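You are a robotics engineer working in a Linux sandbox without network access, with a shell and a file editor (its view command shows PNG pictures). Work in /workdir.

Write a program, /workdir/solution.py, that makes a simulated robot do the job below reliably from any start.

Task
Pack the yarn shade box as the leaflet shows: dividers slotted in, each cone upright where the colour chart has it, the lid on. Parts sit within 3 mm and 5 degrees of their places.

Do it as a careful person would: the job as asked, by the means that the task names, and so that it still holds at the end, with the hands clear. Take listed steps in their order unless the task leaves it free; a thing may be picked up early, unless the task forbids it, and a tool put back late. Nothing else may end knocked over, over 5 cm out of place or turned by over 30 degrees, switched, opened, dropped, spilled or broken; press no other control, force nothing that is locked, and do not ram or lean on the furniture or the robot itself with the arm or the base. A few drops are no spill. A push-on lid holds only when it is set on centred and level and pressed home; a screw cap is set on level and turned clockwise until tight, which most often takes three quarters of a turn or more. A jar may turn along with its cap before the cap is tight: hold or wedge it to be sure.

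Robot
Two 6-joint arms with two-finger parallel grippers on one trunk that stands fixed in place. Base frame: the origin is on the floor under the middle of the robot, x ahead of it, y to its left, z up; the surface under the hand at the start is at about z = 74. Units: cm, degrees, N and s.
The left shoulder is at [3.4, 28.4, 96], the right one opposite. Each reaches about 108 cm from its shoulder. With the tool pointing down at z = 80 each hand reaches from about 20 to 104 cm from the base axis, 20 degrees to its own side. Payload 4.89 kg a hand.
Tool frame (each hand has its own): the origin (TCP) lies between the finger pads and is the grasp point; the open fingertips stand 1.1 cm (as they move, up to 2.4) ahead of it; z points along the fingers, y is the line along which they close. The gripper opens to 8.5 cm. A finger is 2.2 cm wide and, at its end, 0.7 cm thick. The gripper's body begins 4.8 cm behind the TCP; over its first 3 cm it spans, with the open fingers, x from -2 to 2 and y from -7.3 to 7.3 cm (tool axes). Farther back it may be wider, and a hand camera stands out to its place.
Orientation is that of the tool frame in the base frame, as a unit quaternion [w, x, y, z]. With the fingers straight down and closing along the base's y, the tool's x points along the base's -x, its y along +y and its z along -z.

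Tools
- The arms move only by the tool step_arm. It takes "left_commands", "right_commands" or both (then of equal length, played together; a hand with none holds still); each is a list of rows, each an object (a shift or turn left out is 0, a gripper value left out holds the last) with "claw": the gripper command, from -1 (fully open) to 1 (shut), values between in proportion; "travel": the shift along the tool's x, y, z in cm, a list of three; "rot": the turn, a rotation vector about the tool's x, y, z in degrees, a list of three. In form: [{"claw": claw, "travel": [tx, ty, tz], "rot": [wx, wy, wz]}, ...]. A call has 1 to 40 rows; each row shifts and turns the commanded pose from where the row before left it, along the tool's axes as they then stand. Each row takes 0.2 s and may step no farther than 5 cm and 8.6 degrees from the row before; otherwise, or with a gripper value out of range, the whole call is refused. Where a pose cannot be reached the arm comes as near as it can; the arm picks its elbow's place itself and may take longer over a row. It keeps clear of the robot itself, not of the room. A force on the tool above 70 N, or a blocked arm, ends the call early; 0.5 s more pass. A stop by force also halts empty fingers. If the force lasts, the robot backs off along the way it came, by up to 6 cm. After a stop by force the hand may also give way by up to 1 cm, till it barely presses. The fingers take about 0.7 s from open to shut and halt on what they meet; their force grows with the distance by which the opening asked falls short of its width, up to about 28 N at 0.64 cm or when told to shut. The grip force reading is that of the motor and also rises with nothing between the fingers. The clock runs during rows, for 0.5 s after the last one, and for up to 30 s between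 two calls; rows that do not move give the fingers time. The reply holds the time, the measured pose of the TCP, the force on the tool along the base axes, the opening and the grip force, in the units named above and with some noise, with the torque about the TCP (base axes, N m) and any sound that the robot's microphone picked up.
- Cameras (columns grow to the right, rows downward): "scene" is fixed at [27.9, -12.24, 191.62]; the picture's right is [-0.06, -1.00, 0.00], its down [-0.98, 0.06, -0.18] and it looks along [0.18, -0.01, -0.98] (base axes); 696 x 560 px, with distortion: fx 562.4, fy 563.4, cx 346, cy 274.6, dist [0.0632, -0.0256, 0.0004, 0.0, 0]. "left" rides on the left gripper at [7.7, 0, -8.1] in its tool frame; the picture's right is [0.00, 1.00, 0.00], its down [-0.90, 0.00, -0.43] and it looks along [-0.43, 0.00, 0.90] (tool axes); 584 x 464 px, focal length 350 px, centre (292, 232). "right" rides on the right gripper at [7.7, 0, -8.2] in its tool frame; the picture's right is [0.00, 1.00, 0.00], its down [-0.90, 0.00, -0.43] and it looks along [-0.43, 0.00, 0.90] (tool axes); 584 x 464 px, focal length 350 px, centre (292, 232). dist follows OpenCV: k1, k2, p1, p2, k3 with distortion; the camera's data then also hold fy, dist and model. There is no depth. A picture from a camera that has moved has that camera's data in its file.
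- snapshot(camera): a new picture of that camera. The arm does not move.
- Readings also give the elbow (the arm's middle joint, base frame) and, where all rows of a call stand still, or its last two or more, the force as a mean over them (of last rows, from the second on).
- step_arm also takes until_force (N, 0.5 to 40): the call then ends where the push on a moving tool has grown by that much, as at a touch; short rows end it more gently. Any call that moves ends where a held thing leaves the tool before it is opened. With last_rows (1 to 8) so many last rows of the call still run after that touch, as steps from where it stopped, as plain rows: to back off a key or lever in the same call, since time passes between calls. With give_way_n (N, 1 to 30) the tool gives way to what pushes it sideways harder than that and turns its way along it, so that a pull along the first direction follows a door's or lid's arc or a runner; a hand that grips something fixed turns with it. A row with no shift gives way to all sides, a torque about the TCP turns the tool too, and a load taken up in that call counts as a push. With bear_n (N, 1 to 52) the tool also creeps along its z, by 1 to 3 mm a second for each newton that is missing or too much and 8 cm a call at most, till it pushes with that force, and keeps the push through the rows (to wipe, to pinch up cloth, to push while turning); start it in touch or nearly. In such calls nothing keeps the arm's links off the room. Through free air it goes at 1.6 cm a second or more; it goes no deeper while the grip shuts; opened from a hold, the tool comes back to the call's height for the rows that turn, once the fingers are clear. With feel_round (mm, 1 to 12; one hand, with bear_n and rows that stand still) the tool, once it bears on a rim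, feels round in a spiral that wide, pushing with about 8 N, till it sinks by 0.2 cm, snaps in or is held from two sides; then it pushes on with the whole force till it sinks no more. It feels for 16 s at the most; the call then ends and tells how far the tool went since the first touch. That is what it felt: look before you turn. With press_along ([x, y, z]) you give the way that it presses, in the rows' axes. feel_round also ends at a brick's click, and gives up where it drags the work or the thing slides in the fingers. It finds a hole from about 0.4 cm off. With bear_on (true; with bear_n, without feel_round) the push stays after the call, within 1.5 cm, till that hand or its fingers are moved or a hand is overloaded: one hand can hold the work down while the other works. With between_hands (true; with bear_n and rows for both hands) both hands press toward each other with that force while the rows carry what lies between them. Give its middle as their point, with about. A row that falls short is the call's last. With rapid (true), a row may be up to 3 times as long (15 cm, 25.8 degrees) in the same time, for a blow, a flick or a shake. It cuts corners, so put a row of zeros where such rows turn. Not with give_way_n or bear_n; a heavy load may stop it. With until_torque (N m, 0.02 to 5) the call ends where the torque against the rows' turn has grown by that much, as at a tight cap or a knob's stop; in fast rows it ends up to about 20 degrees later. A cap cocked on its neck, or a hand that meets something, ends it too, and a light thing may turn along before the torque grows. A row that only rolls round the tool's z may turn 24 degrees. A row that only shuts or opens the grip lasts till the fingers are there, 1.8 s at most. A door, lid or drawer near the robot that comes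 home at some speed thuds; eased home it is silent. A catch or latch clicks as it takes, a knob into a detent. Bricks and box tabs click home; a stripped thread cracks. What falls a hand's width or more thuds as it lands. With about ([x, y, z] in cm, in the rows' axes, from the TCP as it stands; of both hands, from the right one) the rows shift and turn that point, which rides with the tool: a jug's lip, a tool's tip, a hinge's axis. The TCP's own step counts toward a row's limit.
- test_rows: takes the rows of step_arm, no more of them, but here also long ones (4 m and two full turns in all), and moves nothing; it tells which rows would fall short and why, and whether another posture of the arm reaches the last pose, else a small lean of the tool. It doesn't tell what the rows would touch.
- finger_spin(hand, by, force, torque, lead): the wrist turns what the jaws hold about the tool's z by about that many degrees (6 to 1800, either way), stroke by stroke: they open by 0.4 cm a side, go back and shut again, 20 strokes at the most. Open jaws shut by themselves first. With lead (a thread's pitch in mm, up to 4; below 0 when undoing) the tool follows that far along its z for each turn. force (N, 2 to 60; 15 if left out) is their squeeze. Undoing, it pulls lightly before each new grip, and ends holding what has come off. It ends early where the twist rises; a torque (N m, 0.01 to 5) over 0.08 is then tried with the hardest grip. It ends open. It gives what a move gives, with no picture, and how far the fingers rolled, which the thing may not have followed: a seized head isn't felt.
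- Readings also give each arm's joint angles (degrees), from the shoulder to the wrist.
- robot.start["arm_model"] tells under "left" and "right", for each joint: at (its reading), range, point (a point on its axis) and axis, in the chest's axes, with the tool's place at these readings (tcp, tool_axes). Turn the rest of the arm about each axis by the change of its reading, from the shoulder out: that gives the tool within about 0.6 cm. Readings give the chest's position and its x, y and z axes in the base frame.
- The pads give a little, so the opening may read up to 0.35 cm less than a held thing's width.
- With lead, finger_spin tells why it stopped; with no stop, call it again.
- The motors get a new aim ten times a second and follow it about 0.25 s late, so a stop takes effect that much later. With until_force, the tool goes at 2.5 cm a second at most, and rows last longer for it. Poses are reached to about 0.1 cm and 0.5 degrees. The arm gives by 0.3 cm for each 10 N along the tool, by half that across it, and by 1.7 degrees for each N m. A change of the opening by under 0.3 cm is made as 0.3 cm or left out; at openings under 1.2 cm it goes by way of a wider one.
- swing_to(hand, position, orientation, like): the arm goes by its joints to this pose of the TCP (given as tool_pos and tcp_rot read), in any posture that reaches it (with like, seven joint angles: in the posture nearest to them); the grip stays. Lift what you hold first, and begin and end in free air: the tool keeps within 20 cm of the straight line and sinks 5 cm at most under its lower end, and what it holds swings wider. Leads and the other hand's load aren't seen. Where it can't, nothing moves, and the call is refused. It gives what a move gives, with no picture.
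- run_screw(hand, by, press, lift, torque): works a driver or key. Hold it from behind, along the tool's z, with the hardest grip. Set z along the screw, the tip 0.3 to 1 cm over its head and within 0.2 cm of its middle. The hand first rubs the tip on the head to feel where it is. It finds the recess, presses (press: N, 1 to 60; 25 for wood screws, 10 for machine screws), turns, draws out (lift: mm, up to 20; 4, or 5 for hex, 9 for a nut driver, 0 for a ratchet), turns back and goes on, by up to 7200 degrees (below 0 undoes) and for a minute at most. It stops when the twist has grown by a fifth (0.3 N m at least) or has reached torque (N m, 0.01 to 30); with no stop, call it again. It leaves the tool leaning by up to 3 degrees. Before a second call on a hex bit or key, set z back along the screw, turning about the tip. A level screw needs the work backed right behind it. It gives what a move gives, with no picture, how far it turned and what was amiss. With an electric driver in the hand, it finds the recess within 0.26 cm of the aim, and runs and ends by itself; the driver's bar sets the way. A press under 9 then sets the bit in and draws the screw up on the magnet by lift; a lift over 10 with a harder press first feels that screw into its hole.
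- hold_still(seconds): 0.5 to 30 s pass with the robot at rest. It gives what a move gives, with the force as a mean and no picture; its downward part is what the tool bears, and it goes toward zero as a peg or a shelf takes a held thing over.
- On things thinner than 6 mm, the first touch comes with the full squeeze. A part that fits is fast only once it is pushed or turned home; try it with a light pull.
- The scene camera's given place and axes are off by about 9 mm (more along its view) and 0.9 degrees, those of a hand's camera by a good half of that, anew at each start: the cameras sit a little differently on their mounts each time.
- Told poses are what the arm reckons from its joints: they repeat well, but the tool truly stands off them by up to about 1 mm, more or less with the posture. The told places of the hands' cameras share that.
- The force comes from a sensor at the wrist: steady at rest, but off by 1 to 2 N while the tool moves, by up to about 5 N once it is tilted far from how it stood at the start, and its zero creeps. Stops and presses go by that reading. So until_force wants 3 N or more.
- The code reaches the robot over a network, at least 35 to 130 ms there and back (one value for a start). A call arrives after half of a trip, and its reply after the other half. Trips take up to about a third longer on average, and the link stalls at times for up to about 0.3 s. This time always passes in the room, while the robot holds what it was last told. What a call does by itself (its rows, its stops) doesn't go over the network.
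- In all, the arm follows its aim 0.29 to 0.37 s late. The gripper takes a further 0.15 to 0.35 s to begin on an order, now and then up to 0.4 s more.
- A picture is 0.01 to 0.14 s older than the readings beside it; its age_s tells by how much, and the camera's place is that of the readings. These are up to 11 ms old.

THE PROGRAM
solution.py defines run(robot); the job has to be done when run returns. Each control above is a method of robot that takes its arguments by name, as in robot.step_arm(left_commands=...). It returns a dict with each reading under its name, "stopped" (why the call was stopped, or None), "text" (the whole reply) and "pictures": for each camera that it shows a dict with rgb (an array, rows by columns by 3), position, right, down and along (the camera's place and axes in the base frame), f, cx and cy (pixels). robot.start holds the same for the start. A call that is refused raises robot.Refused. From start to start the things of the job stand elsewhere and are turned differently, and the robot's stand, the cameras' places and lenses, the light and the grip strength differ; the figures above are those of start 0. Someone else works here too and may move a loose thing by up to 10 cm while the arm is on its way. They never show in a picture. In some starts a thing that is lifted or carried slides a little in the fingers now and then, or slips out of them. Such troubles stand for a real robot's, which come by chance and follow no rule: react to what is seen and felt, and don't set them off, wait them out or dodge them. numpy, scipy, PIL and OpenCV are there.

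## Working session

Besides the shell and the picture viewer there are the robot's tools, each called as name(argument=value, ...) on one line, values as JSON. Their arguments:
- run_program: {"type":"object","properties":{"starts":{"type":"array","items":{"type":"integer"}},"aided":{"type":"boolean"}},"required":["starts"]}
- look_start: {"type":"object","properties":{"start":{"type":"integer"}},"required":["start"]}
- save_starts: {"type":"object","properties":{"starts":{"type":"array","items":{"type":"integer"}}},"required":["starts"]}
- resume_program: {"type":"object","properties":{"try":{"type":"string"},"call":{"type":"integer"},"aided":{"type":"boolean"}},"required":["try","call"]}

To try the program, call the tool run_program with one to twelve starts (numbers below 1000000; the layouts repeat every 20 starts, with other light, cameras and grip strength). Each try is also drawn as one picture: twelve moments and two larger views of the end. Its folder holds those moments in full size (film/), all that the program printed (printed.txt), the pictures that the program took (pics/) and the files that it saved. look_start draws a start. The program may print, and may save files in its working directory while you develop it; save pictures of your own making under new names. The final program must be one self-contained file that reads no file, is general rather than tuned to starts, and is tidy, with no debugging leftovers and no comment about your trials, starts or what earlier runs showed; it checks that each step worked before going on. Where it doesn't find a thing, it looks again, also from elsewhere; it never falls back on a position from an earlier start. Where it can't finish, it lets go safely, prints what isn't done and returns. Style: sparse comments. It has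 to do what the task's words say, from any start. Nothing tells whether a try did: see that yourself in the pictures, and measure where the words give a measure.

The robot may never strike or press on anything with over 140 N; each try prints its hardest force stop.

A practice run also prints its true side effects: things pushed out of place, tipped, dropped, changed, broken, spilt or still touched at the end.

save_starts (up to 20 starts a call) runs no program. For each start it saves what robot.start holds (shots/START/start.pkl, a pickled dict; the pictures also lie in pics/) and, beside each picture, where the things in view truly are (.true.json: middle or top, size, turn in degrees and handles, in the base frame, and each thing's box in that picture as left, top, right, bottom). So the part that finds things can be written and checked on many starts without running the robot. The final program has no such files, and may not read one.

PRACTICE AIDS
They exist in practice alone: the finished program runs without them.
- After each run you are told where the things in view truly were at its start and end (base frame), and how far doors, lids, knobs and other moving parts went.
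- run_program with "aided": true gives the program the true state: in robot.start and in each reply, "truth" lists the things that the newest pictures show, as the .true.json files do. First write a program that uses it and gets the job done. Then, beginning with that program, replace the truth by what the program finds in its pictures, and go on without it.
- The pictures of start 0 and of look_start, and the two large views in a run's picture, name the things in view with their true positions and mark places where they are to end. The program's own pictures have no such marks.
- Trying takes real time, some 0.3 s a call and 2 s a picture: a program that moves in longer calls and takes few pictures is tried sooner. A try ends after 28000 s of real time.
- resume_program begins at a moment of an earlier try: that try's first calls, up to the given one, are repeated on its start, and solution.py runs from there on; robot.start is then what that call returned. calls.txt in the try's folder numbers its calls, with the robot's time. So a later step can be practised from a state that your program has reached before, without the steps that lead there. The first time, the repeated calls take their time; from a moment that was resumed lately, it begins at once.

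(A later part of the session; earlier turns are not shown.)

View /workdir/dev/a.png

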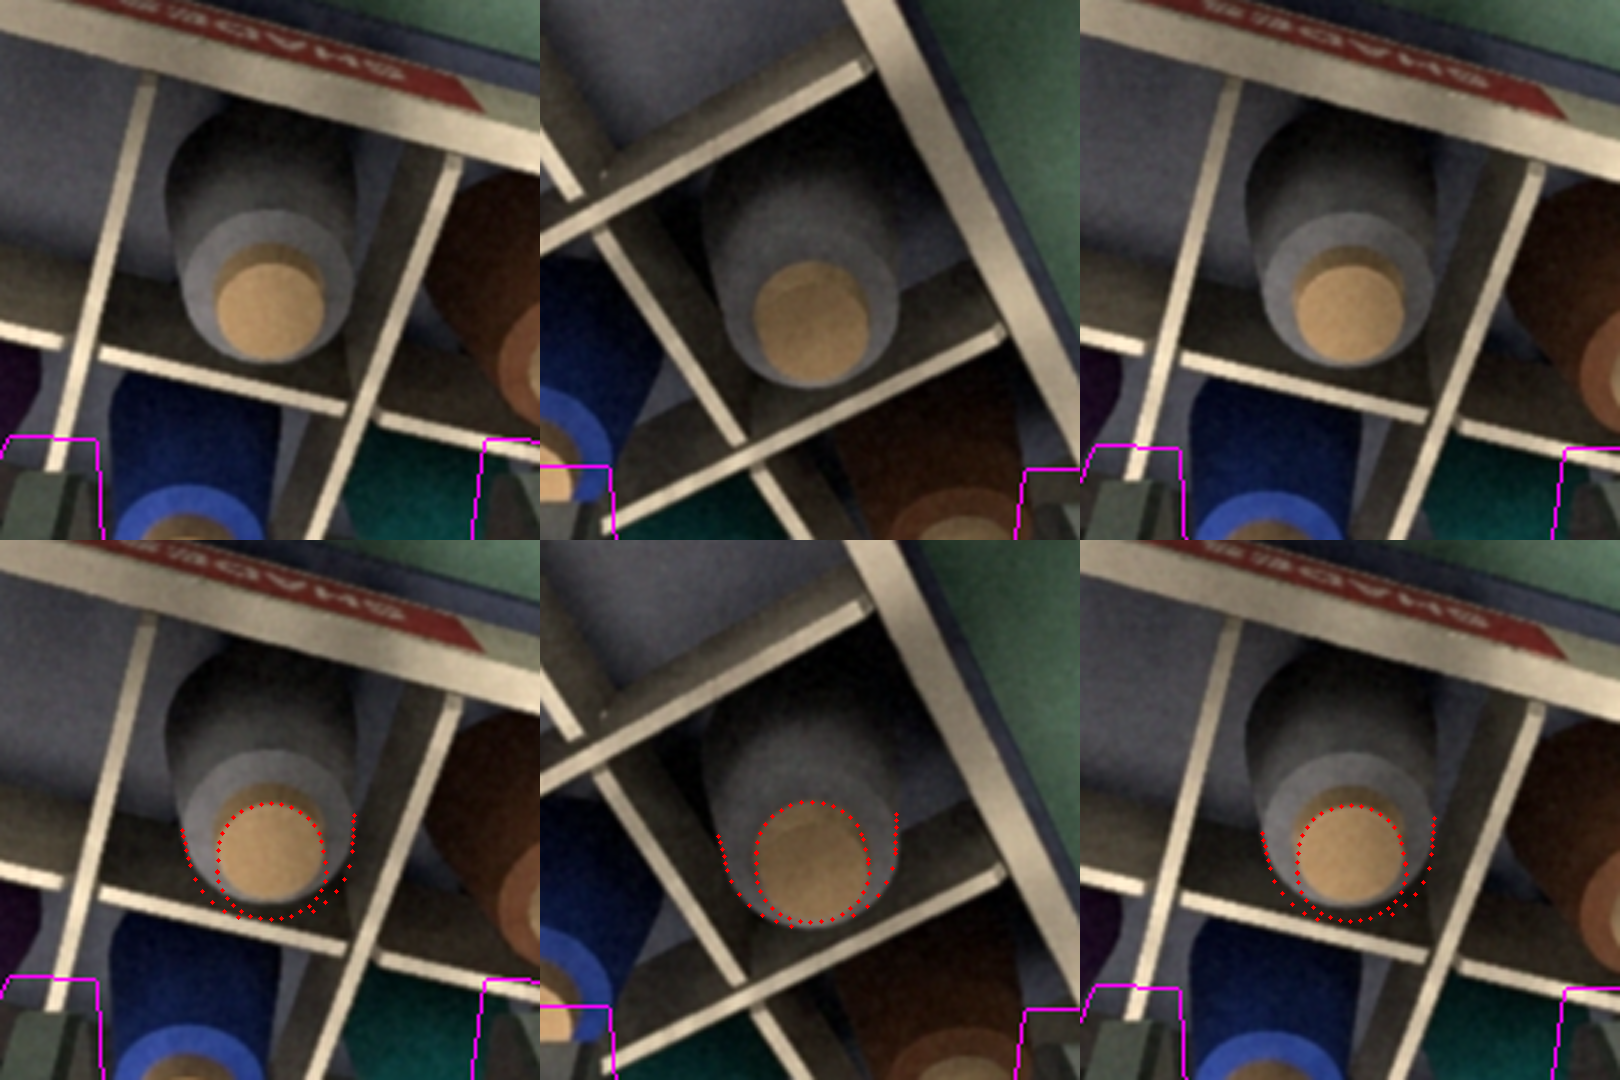

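```bash
cd /workdir; ls; wc -l src/*.py; cat build.sh; cat src/a_base.py src/b_arm.py
```

```text
build.sh
dev
old
pics
runs
shots
solution.py
src
src_draft
start0
  152 src/a_base.py
  189 src/b_arm.py
  160 src/c_view.py
  231 src/d_find.py
  211 src/e_things.py
   97 src/f_search.py
   82 src/g_grip.py
  188 src/h_scene.py
  394 src/i_job.py
  151 src/z_debug.py
 1855 total
#!/bin/bash
cd /workdir
if [ "$1" = final ]; then cat src/[a-y]_*.py > solution.py; else cat src/[a-z]_*.py > solution.py; [ -n "$1" ] && echo "INJECT.update($1)" >> solution.py; fi
python3 -c "import ast;ast.parse(open('solution.py').read())"
"""Pack the yarn shade box: long dividers, short dividers, the cones row by row, the lid."""
from collections import namedtuple
from copy import copy
from itertools import product

import cv2
import numpy as np
from scipy.ndimage import gaussian_filter1d, minimum_filter1d
from scipy.optimize import least_squares
from scipy.spatial import Delaunay, cKDTree
from scipy.spatial.transform import Rotation

# Sizes in cm. Heights are above the table. The box's label is on its -y wall.
TABLE = 74.0
FLOOR, RIM = 0.8, 4.4
OUTER, INNER, BASE, LID = (11.95, 9.1), (11.25, 8.4), (12.55, 9.7), (12.4, 9.55)
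PITCH = 5.7
LONG, SHORT, CARD_HEIGHT, CARD = 23.2, 16.6, 3.6, 0.3
RACK_TOP = 4.2
CONE_HEIGHT, SHOULDER, HEM = 6.0, 5.22, 0.55
CORE_R, SHOULDER_R, HEM_R, FOOT_R = 0.9, 1.41, 2.03, 1.7
LID_HEIGHT, KNOB_TOP, KNOB_R = 6.55, 8.95, 1.3
OPEN = 8.5

# The chart's shades in order, as the logarithm of the yarn's RGB over that of the cone's core.
NAMES = "red orange yellow green teal blue purple pink brown grey black white".split()
SHADES = np.array([[-0.19, -1.09, -0.80], [0.06, -0.44, -0.94], [0.05, 0.03, -0.93], [-0.96, -0.22, -0.69],
                   [-1.30, -0.20, 0.10], [-1.19, -0.76, 0.14], [-0.62, -0.92, 0.04], [0.08, -0.18, 0.25],
                   [-0.67, -0.85, -0.84], [-0.40, -0.25, 0.04], [-1.24, -1.10, -0.83], [0.10, 0.23, 0.47]])
# The yarns' flanks, the card and the cores, as RGB over that of the box's rim.
PAINTS = np.array([[0.56, 0.12, 0.13], [0.76, 0.37, 0.10], [0.76, 0.66, 0.09], [0.20, 0.50, 0.19],
                   [0.10, 0.54, 0.62], [0.14, 0.26, 0.64], [0.34, 0.18, 0.55], [0.80, 0.52, 0.69],
                   [0.35, 0.23, 0.16], [0.45, 0.49, 0.56], [0.13, 0.14, 0.155], [0.86, 0.91, 0.97],
                   [1.00, 1.00, 1.00], [0.89, 0.79, 0.64]])
CREAM, TAN, NAVY, BENCH = range(12, 16)

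X, Y, Z = np.eye(3)
FLIP = np.diag([-1.0, 1.0, -1.0])
CAMERA_PLACE = np.array([7.7, 0.0, -8.2])
CAMERA_AXES = np.array([[0, -0.9028, -0.43], [1, 0, 0], [0, -0.43, 0.9028]])


class Failure(Exception):
    """An attempt that went wrong; another one may do."""


class Unfinished(Exception):
    """A step that is given up."""


def require(condition, otherwise):
    if not condition:
        raise Failure(otherwise)


def wrap(angle, period=360.0):
    return (angle + period / 2) % period - period / 2


def unit(v):
    return v / np.maximum(np.linalg.norm(v, axis=-1, keepdims=True), 1e-9)


def turn(vector):
    return Rotation.from_rotvec(np.radians(vector)).as_matrix()


def turn_of(matrix):
    return np.degrees(Rotation.from_matrix(matrix).as_rotvec())


def angle_of(matrix):
    return float(np.linalg.norm(turn_of(matrix)))


def bearing(v):
    return float(np.degrees(np.arctan2(v[1], v[0])))


class Pose:
    def __init__(self, p=(0, 0, 0), R=None):
        self.p = np.array(p, float)
        self.R = np.eye(3) if R is None else np.array(R, float)

    def __matmul__(self, other):
        return Pose(self(other.p), self.R @ other.R)

    def __call__(self, points):
        return np.asarray(points) @ self.R.T + self.p

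    def inverse(self):
        return Pose(-self.R.T @ self.p, self.R.T)

    def shifted(self, by):
        return Pose(self.p + by, self.R)

    def raised(self, by):
        return self.shifted(by * Z)

    def at_height(self, z):
        return self.raised(z - self.p[2])

    def backed(self, by):
        return self @ Pose(-by * Z)

    def spun(self, angle):
        return self @ Pose(R=turn(angle * Z))

    def nudged(self, step):
        """Shifted by step[:3] and turned by step[3:] in its own axes."""
        return self @ Pose(step[:3], turn(step[3:]))

    @property
    def yaw(self):
        return bearing(self.R[:, 0])

    @property
    def lean(self):
        """How far a tool's fingers point away from straight down."""
        return float(np.degrees(np.arccos(np.clip(-self.R[2, 2], -1, 1))))


def flat(p, yaw):
    return Pose(p, turn(yaw * Z))


def about(point, vector):
    return Pose(point - turn(vector) @ point, turn(vector))


def like(pose, yaw):
    """Of the two half-turn twins of a pose, the one nearer to that yaw."""
    return pose if abs(wrap(pose.yaw - yaw)) < 90 else pose.spun(180)


def tool_axes(yaw, tilt=0.0, roll=0.0):
    """Fingers down, then leaning. The camera's side goes down when tilt is negative."""
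    return turn(yaw * Z) @ turn([roll, tilt, 0]) @ FLIP


def tool_angles(R):
    *_, z, w = Rotation.from_matrix(R @ FLIP).as_quat()
    yaw = 2 * bearing([w, z])
    roll, tilt, _ = turn_of(turn(-yaw * Z) @ R @ FLIP)
    return np.array([wrap(yaw), tilt, roll])


def fingertip(opening):
    """How far the fingertips stand ahead of the TCP."""
    return 1.1 + 5.7 * (np.sqrt(1 - (opening / 11.4 - 0.103) ** 2) - 0.767)


class Arm:
    """One arm with its gripper and its camera."""

    def __init__(self, robot, side):
        self.robot, self.side = robot, side
        self.sign = 1 if side == "left" else -1
        self.reading = robot.start
        model = robot.start["arm_model"][side]
        used = [i for i, axis in enumerate(model["axis"]) if np.any(axis)]
        chest = np.array(robot.start["chest position"])
        self.points = np.array(model["point"])[used] + chest
        self.axes = unit(np.array(model["axis"])[used])
        self.home = np.array(model["at"])[used]
        self.ranges = np.array(model["range"])[used]
        self.home_pose = Pose(model["tcp"] + chest, np.array(model["tool_axes"]).T)
        self.aim = self.pose
        self.mount, self.table, self.palette = np.zeros(6), TABLE, None
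        self.load = self.held = self.grasp_view = None

    @property
    def pose(self):
        w, *xyz = self.reading[self.side + "_tcp_rot"]
        return Pose(self.reading[self.side + "_tool_pos"], Rotation.from_quat([*xyz, w]).as_matrix())

    @property
    def opening(self):
        return self.reading[self.side + "_grip_width"]

    def support(self, lever):
        """The upward force on the tool. A force at the lever's end counts double, and one opposite to it not at all."""
        force = self.reading.get(self.side + "_mean force", self.reading[self.side + "_force"])[2]
        return force + 100 * np.cross(lever, Z) @ self.reading[self.side + "_moment"] / max(lever @ lever, 1)

    def heading(self, p):
        """The direction of the arm's plane when its tool is at p."""
        d = p[:2] - self.points[0, :2]
        return bearing(d) + self.sign * np.degrees(np.arcsin(min(13.0 / np.linalg.norm(d), 1)))

    def angles(self, pose):
        yaw, tilt, roll = tool_angles(pose.R)
        heading = self.heading(pose.p)
        return np.array([heading + wrap(yaw - heading), tilt, roll])

    def twist(self, pose):
        """How far the hand is turned from its easiest yaw."""
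        return abs(self.angles(pose)[0] - self.heading(pose.p))

    def forward(self, joints):
        frame, points, axes = Pose(), [], []
        for point, axis, angle in zip(self.points, self.axes, joints - self.home):
            points.append(frame(point))
            axes.append(frame.R @ axis)
            R = turn(axis * angle)
            frame = frame @ Pose(point - R @ point, R)
        return frame @ self.home_pose, np.array(points), np.array(axes)

    def solve(self, pose):
        """Joint angles for a pose, or None."""
        joints = self.home.copy()
        pan = self.heading(pose.p) - self.heading(self.home_pose.p)
        joints[0] += pan * self.axes[0, 2]
        joints[5] += (self.angles(pose)[0] - self.angles(self.home_pose)[0] - pan) * self.axes[5, 2]
        for _ in range(30):
            now, points, axes = self.forward(joints)
            error = np.r_[pose.p - now.p, 20 * np.radians(turn_of(pose.R @ now.R.T))]
            if np.linalg.norm(error) < 0.05:
                return joints
            J = np.c_[np.cross(axes, now.p - points), 20 * axes].T
            step = np.degrees(np.linalg.solve(J.T @ J + np.eye(6), J.T @ error))
            joints += step * min(1, 25 / np.abs(step).max())
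        return None

    def reaches(self, *poses):
        for pose in poses:
            joints = self.solve(pose)
            if joints is None or not 22 < joints[2] < 156 or abs(joints[4] - 90) > 65:
                return False
            if np.any(joints < self.ranges[:, 0] + 6) or np.any(joints > self.ranges[:, 1] - 6):
                return False
        return True

    def send(self, rows, **options):
        """Plays the rows; True if a guarded move ended at a touch."""
        try:
            self.reading = self.robot.step_arm(**{self.side + "_commands": rows}, **options)
        except self.robot.Refused as refusal:
            self.aim = self.pose
            raise Failure(f"a move was refused: {refusal}")
        stopped, short = self.reading["stopped"], f"{self.side} hand out of reach" in self.reading["text"]
        miss = self.aim.inverse() @ self.pose
        if stopped or short or np.linalg.norm(miss.p) > 0.5 or angle_of(miss.R) > 1.5:
            self.aim = self.pose
        if self.load:
            part = self.load
            part.pose = self.pose @ self.held
            if self.opening < 0.12:
                self.load, part.sure = None, False
                raise Failure(f"the {part.name} slipped out")
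        require(not short, "a pose was out of reach")
        require(not stopped or "until_force" in options, "the arm was stopped")
        return bool(stopped)

    def path(self, start, end, speed):
        a, b = self.angles(start), self.angles(end)
        length = max(np.linalg.norm(end.p - start.p) / speed, np.linalg.norm(b - a) / 7.5, 1e-3)
        steps = np.ones(int(np.ceil(length)))
        if speed > 1 and len(steps) > 1:
            steps = np.r_[0.3, 0.7, steps[1:], 0.6, 0.2]
        return [Pose(start.p + t * (end.p - start.p), tool_axes(*(a + t * (b - a))))
                for t in np.cumsum(steps) / steps.sum()]

    def follow(self, poses, opening=None, rest=0, **options):
        poses = poses + poses[-1:] * rest
        for first in range(0, len(poses), 40):
            rows = []
            for pose in poses[first:first + 40]:
                step = self.aim.inverse() @ pose
                rows.append({"travel": step.p.tolist(), "rot": turn_of(step.R).tolist()})
                self.aim = pose
            if opening is not None:
                rows[0]["claw"] = 1 - 2 * opening / OPEN
            if self.send(rows, **options):
                return True
        return False

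    def move(self, *goals, speed=4.5, **options):
        poses = [self.aim]
        for goal in goals:
            poses += self.path(poses[-1], goal, speed)
        touched = self.follow(poses[1:], **options)
        # The commanded pose is never told, so its estimate is drawn toward the measured one.
        miss = self.aim.inverse() @ self.pose
        self.aim = self.aim.nudged(np.r_[miss.p, turn_of(miss.R)] / 2)
        return touched

    def feel(self, goal, force=5.0, speed=1.0, **options):
        """A slow move that ends at a touch, and tells whether it did."""
        return self.move(goal, speed=speed, until_force=force, **options)

    def settle(self, goal):
        """Trims the pose as finely as the arm's own steps allow."""
        for _ in range(3):
            self.move(goal, speed=1.0, rest=2)
            if np.abs(self.pose.p - goal.p)[:2].max() < 0.06 and angle_of(self.pose.R.T @ goal.R) < 0.45:
                return

    def grip(self, opening):
        self.send([{"claw": 1 - 2 * opening / OPEN}, {}])
        return self.opening

    def let_go(self, by=1.2, distance=8.0):
        """Opens a little and backs off along the fingers."""
        self.load = None
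        self.grip(min(max(self.opening + by, 1.6), OPEN))
        self.move(self.aim.backed(distance), speed=2.5, rest=1)

    def look(self):
        return View(self.robot.snapshot(camera=self.side)["pictures"][self.side], self)

    def vantage(self, target, distance, yaw, tilt):
        """A reachable pose that puts the target just above the middle of the picture."""
        for lean in np.arange(tilt, -35, -6.0):
            R = tool_axes(yaw, lean)
            pose = Pose(target - R @ (CAMERA_PLACE + distance * np.array([-0.28, 0, 0.96])), R)
            if self.reaches(pose):
                return pose
        return None

    def travel(self, goal, height=0.0, **options):
        """Goes up, across and down, with the TCP at least that high on the way across."""
        goals = [self.aim.at_height(height)] if self.aim.p[2] < height - 0.5 else []
        if goal.p[2] < height - 0.5:
            goals.append(goal.at_height(height))
        self.move(*goals, goal, **options)

    def inspect(self, target, distance, yaw=None, tilt=16.0):
        """A picture of the target, or None if the arm cannot get there."""
        pose = self.vantage(target, distance, self.heading(target) if yaw is None else yaw, tilt)
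        if pose is None:
            return None
        self.travel(pose, min(pose.p[2], self.table + 20), opening=None if self.load else OPEN, rest=1)
        return self.look()

    def park(self):
        p = self.points[0] * [1, 1, 0] + [36, 12 * self.sign, self.table + 31]
        if np.linalg.norm(self.aim.p - p) > 1:
            self.travel(Pose(p, tool_axes(self.heading(p))), self.table + 20)
```

```bash
cd /workdir; cat src/c_view.py src/d_find.py
```

```text
class View:
    """A picture of a hand camera, with the geometry to measure in it."""

    def __init__(self, picture, arm):
        self.arm, self.opening = arm, arm.opening
        axes = np.array([picture[k] for k in ("right", "down", "along")]).T
        self.tool = Pose(arm.pose.p, axes @ CAMERA_AXES.T)
        self.told = Pose(self.tool(CAMERA_PLACE), axes)
        self.rgb = cv2.GaussianBlur(np.asarray(picture["rgb"], np.float32), (0, 0), 0.7)
        self.grey = self.rgb @ np.float32([0.55, 0.3, 0.15])
        self.f, self.centre = picture["f"], np.array([picture["cx"], picture["cy"]]) - 0.5
        self.camera = self.told.nudged(arm.mount)
        self.clear = np.zeros(self.grey.shape, np.uint8)
        self.clear[4:-4, 4:-4] = 1
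        self.hide_fingers()

    def hide_fingers(self):
        tip, gap = fingertip(self.opening), self.opening / 2
        grow = 0.1 if self.arm.mount.any() else 0.5
        for side in (-1, 1):
            for sections in (((1.1, gap, gap + 0.7, tip), (1.1, gap, gap + 0.8, tip - 3.8)),
                             ((0.8, gap + 0.5, gap + 1.3, tip - 0.8), (1.5, gap, gap + 2.0, tip - 4.2)),
                             ((1.5, gap + 0.2, gap + 1.8, tip - 4.0), (1.9, gap + 0.2, gap + 5.5, tip - 6.3))):
                corners = [(s * (x + grow), side * y, z + grow) for x, near, far, z in sections
                           for s in (-1, 1) for y in (near - grow, far + grow)]
                self.hide(self.tool(corners))

    def hide(self, corners):
        pixels = np.clip(self.project(corners), -3000, 3000).astype(np.int32)
        cv2.fillConvexPoly(self.clear, cv2.convexHull(pixels), 0)

    def without(self, things):
        """A copy in which these things count as hidden."""
        view = copy(self)
        view.clear = self.clear.copy()
        for thing in things:
            for piece in thing.pieces:
                view.hide(thing.pose(piece.corners))
        return view

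    def project(self, points):
        q = (np.asarray(points) - self.camera.p) @ self.camera.R
        return q[..., :2] / np.maximum(q[..., 2:], 0.01) * self.f + self.centre

    def ray(self, pixels):
        q = (np.asarray(pixels) - self.centre) / self.f
        return np.concatenate([q, np.ones_like(q[..., :1])], -1) @ self.camera.R.T

    def on_plane(self, pixels, z):
        ray = self.ray(pixels)
        return self.camera.p + ray * ((z - self.camera.p[2]) / np.minimum(ray[..., 2:], -1e-3))

    def sample(self, image, pixels):
        shape = pixels.shape[:-1]
        grid = np.clip(pixels, -9, 9999).astype(np.float32).reshape(-1, shape[-1], 2)
        return cv2.remap(image, grid, None, cv2.INTER_LINEAR).reshape(shape + image.shape[2:])

    def colours(self, points):
        """The colours at the points, and which of them can be seen."""
        pixels = self.project(points)
        return self.sample(self.rgb, pixels), self.sample(self.clear, pixels) > 0

    def edges(self, points, along, toward, reach, coloured=False):
        """Seeks each model edge within reach pixels; the bright side lies in the toward direction."""
        pixels = self.project(points)
        tangent = unit(self.project(points + 0.05 * along) - pixels)
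        normal = tangent[:, ::-1] * [1, -1]
        normal *= np.sign(((self.project(points + 0.05 * toward) - pixels) * normal).sum(1))[:, None]
        offsets = np.arange(-reach - 1.5, reach + 1.6, 0.5)
        line = pixels[:, None] + offsets[:, None] * normal[:, None]
        image = self.rgb if coloured else self.grey
        profile = sum(self.sample(image, line + k * tangent[:, None]) for k in (-1.5, 0, 1.5)) / 3
        slope = profile[:, 4:] - profile[:, :-4]
        if coloured:
            slope = np.linalg.norm(slope, axis=2)
        offsets, rows = offsets[2:-2], np.arange(len(points))
        peaks = (slope[:, 1:-1] >= slope[:, :-2]) & (slope[:, 1:-1] >= slope[:, 2:])
        best = (slope[:, 1:-1] * peaks * (1 - 0.5 * np.abs(offsets[1:-1]) / reach)).argmax(1)
        a, b, c = (slope[rows, best + k] for k in range(3))
        shift = offsets[best + 1] + np.clip(0.25 * (a - c) / np.minimum(a - 2 * b + c, -1e-6), -0.3, 0.3)
        found = pixels + shift[:, None] * normal
        visible = (self.sample(self.clear, pixels) > 0) & (self.sample(self.clear, found) > 0)
        return found, normal, visible, visible & peaks[rows, best] & (b > 7)


def segments(*lines, spacing=0.45):
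    """Edge points from (start, end, toward the bright side)."""
    parts = []
    for start, end, toward in lines:
        start, end = np.array(start, float), np.array(end, float)
        points = np.linspace(start, end, max(2, int(np.linalg.norm(end - start) / spacing) + 1))
        parts.append([points, np.tile(unit(end - start), (len(points), 1)), np.tile(toward, (len(points), 1))])
    return np.concatenate(parts, axis=1)


def rectangle(half, z, inward=1, margin=0.5):
    a, b = half
    return segments(*[((margin - a, s * b, z), (a - margin, s * b, z), -s * inward * Y) for s in (-1, 1)],
                    *[((s * a, margin - b, z), (s * a, b - margin, z), -s * inward * X) for s in (-1, 1)])


def circle(radius, z, count=32):
    angle = np.arange(count) * 2 * np.pi / count
    out = np.c_[np.cos(angle), np.sin(angle), 0 * angle]
    return np.array([radius * out + z * Z, np.cross(Z, out), -out])


def placed(model, pose):
    return pose(model[0]), model[1] @ pose.R.T, model[2] @ pose.R.T


def fit(views, model, pose, slack, reaches=(6, 3, 2), coloured=False):
    """Fits a model's edges to the views; slack is how far each of the pose's six values may go.

    The model may be a function of view and pose. Returns the pose and the share of visible edge that agrees.
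    """
    slack = np.array(slack, float)
    free, x = slack > 0, np.zeros(6)

    def errors(values):
        x[free] = values
        now = pose.nudged(x)
        return np.concatenate([((view.project(now(edges[0])) - found) * normal).sum(1)[good]
                               for view, edges, (found, normal, _, good) in zip(views, models, seen)])

    for reach in reaches:
        models = [model(view, pose.nudged(x)) if callable(model) else model for view in views]
        seen = [view.edges(*placed(edges, pose.nudged(x)), reach, coloured) for view, edges in zip(views, models)]
        if sum(s[3].sum() for s in seen) < 8:
            return pose, 0.0
        solved = least_squares(lambda v: np.r_[errors(v), 0.5 * v / slack[free]], x[free],
                               loss="cauchy", f_scale=reach / 4, x_scale=1.0, max_nfev=15, ftol=1e-4)
        agreeing = (np.abs(errors(solved.x)) < 1.0).sum()
    return pose.nudged(x), agreeing / sum(s[2].sum() for s in seen)


def plan_view(view, centre, radius, z, cell, yaw=0.0):
    """Points of a square grid on a level plane: columns along the yaw's x, rows along its y."""
    ticks = np.arange(-radius, radius + cell / 2, cell)
    R = turn(yaw * Z)
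    points = np.r_[centre[:2], z] + ticks[None, :, None] * R[:, 0] + ticks[:, None, None] * R[:, 1]
    return points, view.project(points)


def offset(image, rows, columns):
    return np.roll(image, (-int(round(rows)), -int(round(columns))), (0, 1))


def ridges(grey, clear, gap):
    """How clearly each cell lies on a bright strip that runs along the rows, and where that is known."""
    light = cv2.blur(np.log(grey + 12), (3, 1))
    known = clear * offset(clear, gap, 0) * offset(clear, -gap, 0)
    rise = light - np.maximum(offset(light, gap, 0), offset(light, -gap, 0))
    return np.clip(rise / 0.15, 0, 1) * known, known


def run_mean(image, length):
    return cv2.blur(image, (int(length) | 1, 1), borderType=cv2.BORDER_CONSTANT)


RIM_EDGES = np.concatenate([rectangle(OUTER, RIM), rectangle(INNER, RIM, -1)], axis=1)
LID_EDGES = np.concatenate([rectangle(LID, LID_HEIGHT), circle(KNOB_R, KNOB_TOP)], axis=1)
LEVEL = (3, 3, 0, 0, 0, 10)


def card_edges(length):
    """The top face of a divider, whose frame lies in the middle of that face."""
    end = length / 2 - 0.5
    return segments(*[((-end, s * CARD / 2, 0), (end, s * CARD / 2, 0), -s * Y) for s in (-1, 1)])


def held_edge(view, card):
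    """The top edge of a held divider that faces away from the camera, before the fingers."""
    side = -np.sign(card.inverse()(view.camera.p)[1])
    return segments(((-1.4, side * CARD / 2, 0), (-7.6, side * CARD / 2, 0), -side * Y), spacing=0.15)


def card_shift(view, card, length, search=1.5):
    """How far along itself a divider lies off the pose, by its ends and notches; None if they don't show."""
    marks = [(-length / 2, 1), (length / 2, -1)]
    if length == LONG:
        marks += [(n * PITCH + s * 0.32, s) for n in (-1, 0, 1) for s in (-1, 1)]
    step = 0.04
    along = np.arange(-length / 2 - search - 1, length / 2 + search + 1, step)
    pixels = view.project(card(along[None, :, None] * X + np.array([-0.06, 0, 0.06])[:, None, None] * Y))
    light = np.log(view.sample(view.grey, pixels).mean(0) + 12)
    slope = np.gradient(gaussian_filter1d(light, 2.5)) / step
    slope *= minimum_filter1d(view.sample(view.clear, pixels).min(0), 13)
    shifts = np.arange(-search, search, step)
    curves = np.array([sign * np.interp(at + shifts, along, slope) for at, sign in marks])
    best = np.clip(curves, -1, 1.5).sum(0).argmax()
    near = np.abs(shifts - shifts[best]) < 0.25
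    weights = [np.maximum(c[near] - c[near].max() / 2, 0) for c in curves if c[near].max() > 0.3]
    if len(weights) < (2 if length == LONG else 1):
        return None
    return float(np.mean([w @ shifts[near] / w.sum() for w in weights]))


def fit_card(view, card, length, reach=5):
    """Refines the pose of a standing divider; None if it is not there."""
    card, share = fit([view], card_edges(length), card, (0, 3, 0, 0, 0, 5), (reach, 3, 2))
    shift = card_shift(view, card, length)
    return card @ Pose(shift * X) if share > 0.5 and shift is not None else None


def find_box(view, centre, radius):
    """The box's pose up to a half turn, or None."""
    cell, z, best = 0.3, view.arm.table + RIM, []
    a, b = (np.array(OUTER) + INNER) / 2 / cell
    for yaw in np.arange(0, 90, 2.0):
        points, pixels = plan_view(view, centre, radius + 16, z, cell, yaw)
        grey, clear = view.sample(view.grey, pixels), np.float32(view.sample(view.clear, pixels))
        maps = ridges(grey, clear, 2), ridges(grey.T.copy(), clear.T.copy(), 2)
        for quarter in (0, 1):
            scores, weights = [], []
            for way, (length, away) in enumerate(((a, b), (b, a))):
                for store, image in zip((scores, weights), maps[way ^ quarter]):
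                    mean = run_mean(image, 2 * length)
                    store += [offset(mean, s * away, 0).T if way ^ quarter else offset(mean, s * away, 0)
                              for s in (-1, 1)]
            total = sum(scores) / (sum(weights) + 0.8)
            at = np.unravel_index(total.argmax(), total.shape)
            best.append((total[at], flat(points[at] - RIM * Z, yaw + 90 * quarter)))
    slack = (3, 3, 0.2, 0.2, 0.2, 10) if view.arm.mount.any() else (3, 3, 1, 1, 1, 10)
    fits = [fit([view], RIM_EDGES, pose, slack) for _, pose in sorted(best, key=lambda c: -c[0])[:3]]
    pose, share = max(fits, key=lambda f: f[1])
    return level(pose, view.arm.table) if share > 0.6 and sum(walls_seen(view, pose)) >= 3 else None


def level(box, table):
    return flat(np.r_[box(RIM * Z)[:2], table], box.yaw)


def walls_seen(view, box):
    """How many of the box's short and of its long walls show their rim where the pose has it."""
    points, along, toward = placed(RIM_EDGES, box)
    found, normal, _, good = view.edges(points, along, toward, 2)
    good &= np.abs(((view.project(points) - found) * normal).sum(1)) < 1.3
    return [sum((good & (side * RIM_EDGES[0][:, k] > INNER[k] - 0.1)).sum() >= 16 for side in (-1, 1))
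            for k in (0, 1)]


def calibrate(arm, views, box):
    """Finds the camera's true seat on the hand, and the table's height, from several views of the box."""
    x = np.r_[arm.mount, np.zeros(4)]

    def apply(values):
        for view in views:
            view.camera = view.told.nudged(values[:6])
        return box.nudged(np.r_[values[6:9], 0, 0, values[9]])

    def errors(values):
        points = apply(values)(RIM_EDGES[0])
        return np.concatenate([((view.project(points) - found) * normal).sum(1)[good]
                               for view, (found, normal, _, good) in zip(views, seen)])

    for reach in (14, 7, 3, 2):
        model = placed(RIM_EDGES, apply(x))
        seen = [view.edges(*model, reach) for view in views]
        x = least_squares(lambda v: np.r_[errors(v), v[:6], 10 * v[8]], x, loss="soft_l1", f_scale=0.3).x
    agreeing = (np.abs(errors(x)) < 1).sum() / sum(s[2].sum() for s in seen)
    return x[:6], apply(x), agreeing


def label_evidence(view, box):
    """Positive if the label is seen on the -y wall or is missing from the +y wall, else negative."""
    evidence = 0.0
    eye = box.inverse()(view.camera.p)
    for side in (-1, 1):
        if (side * eye[1] - OUTER[1]) / eye[2] > 0.2:
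            points = [(x, side * OUTER[1], z) for x in np.linspace(-5.5, 5.5, 23) for z in (1.6, 3.5)]
            rgb, seen = view.colours(box(points))
            if seen.sum() > 25:
                red = rgb[seen, 0] > 1.6 * rgb[seen, 1:].max(1)
                evidence -= side * (2 * red.mean() - 1)
    return evidence


def find_cards(view, centre, radius):
    """The dividers that stand in the rack, as (length, pose)."""
    cell, found = 0.15, []
    for yaw in np.arange(0, 180, 1.5):
        points, pixels = plan_view(view, centre, radius + 12, view.arm.table + RACK_TOP, cell, yaw)
        ridge, known = ridges(view.sample(view.grey, pixels), np.float32(view.sample(view.clear, pixels)), 3)
        for length in (LONG, SHORT):
            score = length * run_mean(ridge - 0.5 * known, length / cell)
            for _ in range(6):
                row, column = np.unravel_index(score.argmax(), score.shape)
                if score[row, column] < 0.27 * length:
                    break
                found.append((score[row, column], length, flat(points[row, column], yaw)))
                score[max(row - 8, 0):row + 9, max(column - 80, 0):column + 81] = 0
    cards, tried = [], []
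    for _, length, pose in sorted(found, key=lambda c: -c[0]):
        if not any(np.all(np.abs(other.inverse()(pose.p)[:2]) < (12, 1.5)) for other in tried):
            tried.append(pose)
            pose = fit_card(view, pose, length)
            if pose and view.colours(pose([length / 2 * X, -length / 2 * X]))[1].all():
                cards.append((length, pose))
    return cards


def find_lid(view, centre, radius, z):
    """The pose of the level lid whose lower edge is at height z, or None."""
    for knob in find_discs(view, centre, radius, z + KNOB_TOP, KNOB_R):
        poses = [flat(knob - KNOB_TOP * Z, yaw) for yaw in range(0, 180, 2)]
        pose = max(poses, key=lambda pose: view.edges(*placed(LID_EDGES, pose), 2, True)[3].sum())
        pose, share = fit([view], LID_EDGES, pose, LEVEL, (3, 2), coloured=True)
        if share > 0.6:
            return pose
    return None


def lid_slide(before, view, held):
    """How the lid has moved in the fingers, by its lettering, since the view just before it was gripped; or None."""
    old, new = (np.uint8(np.minimum(100 * v.grey / cv2.GaussianBlur(v.grey + 5, (0, 0), 12), 255)) for v in (before, view))
    pixels = cv2.goodFeaturesToTrack(old, 200, 0.2, 7, mask=cv2.erode(before.clear & view.clear, np.ones((25, 25))))
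    if pixels is None:
        return None
    moved = cv2.calcOpticalFlowPyrLK(old, new, pixels, None, maxLevel=4)[0][:, 0]
    lid = before.tool @ held
    points = lid.inverse()(before.on_plane(pixels[:, 0], lid.p[2] + LID_HEIGHT))
    keep = np.all(np.abs(points[:, :2]) < (9, 7), axis=1) & (np.linalg.norm(points[:, :2], axis=1) > 2.8)

    def errors(values):
        return (view.project((view.tool @ held).nudged(values)(points)) - moved)[keep].ravel()

    values = np.zeros(6)
    for scale in (3, 0.4) if keep.sum() > 20 else ():
        values = least_squares(errors, values, loss="cauchy", f_scale=scale).x
    return Pose().nudged(values) if (np.abs(errors(values)) < 0.7).sum() > max(keep.sum(), 40) else None


def find_discs(view, centre, radius, z, size):
    """Middles of tan discs of that radius at height z: the cones' cores or the lid's knob."""
    cell = size / 7
    points, pixels = plan_view(view, centre, radius + 2 * size, z, cell)
    colour = cv2.GaussianBlur(np.log(view.sample(view.rgb, pixels) + 10), (0, 0), 0.8)
    middle = cv2.blur(colour, (5, 5))
    score = np.zeros(colour.shape[:2], np.float32)
    for x, y, _ in circle(1, 0, 16)[0]:
        inside, outside = (np.linalg.norm(offset(colour, r * y, r * x) - middle, axis=2) for r in (4.8, 9.2))
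        score += (np.minimum(outside / 0.25, 1) - np.minimum(inside / 0.2, 1.5)) / 16
    warm, yellow = middle[..., 0] - middle[..., 1], middle[..., 1] - middle[..., 2]
    score *= (warm > 0.05) & (warm < 0.42) & (yellow > 0.1) & (yellow < 0.62) & (view.sample(view.clear, pixels) > 0)
    peaks = (score > 0.4) & (score == cv2.dilate(score, np.ones((15, 15), np.uint8)))
    discs = []
    for point in points[peaks]:
        pose, share = fit([view], circle(size, 0), Pose(point), (1, 1, 0, 0, 0, 0), (3, 2), coloured=True)
        if share > 0.6 and view.colours(pose(circle(size, 0)[0]))[1].mean() > 0.7:
            discs.append(pose.p)
    return discs


def shade_of(view, top):
    """The yarn's colour on the shoulder of an upright cone, relative to its core, which is lit alike."""
    ring = top + circle(1.17, SHOULDER - CONE_HEIGHT)[0]
    apart = np.linalg.norm(view.on_plane(view.project(ring), top[2]) - top, axis=1)
    toward = (ring - top)[:, :2] @ (view.camera.p - top)[:2]
    rgb, seen = view.colours(ring)
    use = seen & (apart > CORE_R + 0.25) & (toward >= np.median(toward))
    if use.sum() < 4:
        return None
    core = np.median(view.colours(top + circle(0.4, 0, 12)[0])[0], axis=0)
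    return np.log((np.median(rgb[use], axis=0) + 0.15 * core.mean()) / (core + 0.15 * core.mean()))


def outline(eye, top, bottom):
    """The outline of a frustum about z, seen from the eye; its ends are given as (radius, z)."""
    upper, lower = circle(*top), circle(*bottom)
    normal = np.cross(upper[1], upper[0] - lower[0])
    front = ((eye - upper[0]) * normal).sum(1) > 0
    parts = [upper[:, front != (eye[2] > top[1])], lower[:, front != (eye[2] < bottom[1])]]
    flare = (bottom[0] - top[0]) / (top[1] - bottom[1])
    cosine = (top[0] + flare * (top[1] - eye[2])) / max(np.hypot(*eye[:2]), 1e-6)
    for side in (-1, 1) if abs(cosine) < 1 else ():
        out = turn((bearing(eye) + side * np.degrees(np.arccos(cosine))) * Z) @ X
        parts.append(segments((top[0] * out + top[1] * Z, bottom[0] * out + bottom[1] * Z, -out), spacing=0.3))
    return np.concatenate(parts, axis=1)


def cone_edges(view, cone, depth):
    """The outlines of a cone's core and yarn, down to that depth below its top, where its frame lies."""
    eye, step = cone.inverse()(view.camera.p), SHOULDER - CONE_HEIGHT
    parts = [outline(eye, (CORE_R, 0), (CORE_R, step)), outline(eye, (SHOULDER_R, step), (HEM_R, HEM - CONE_HEIGHT))]
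    near, far = (0, 1) if eye[2] > step else (1, 0)
    hull = cv2.convexHull(np.float32(view.project(cone(parts[near][0]))))
    parts[far] = parts[far][:, [cv2.pointPolygonTest(hull, tuple(pixel), True) < -2
                                for pixel in view.project(cone(parts[far][0]))]]
    edges = np.concatenate(parts, axis=1)
    return edges[:, edges[0][:, 2] >= -depth]
```

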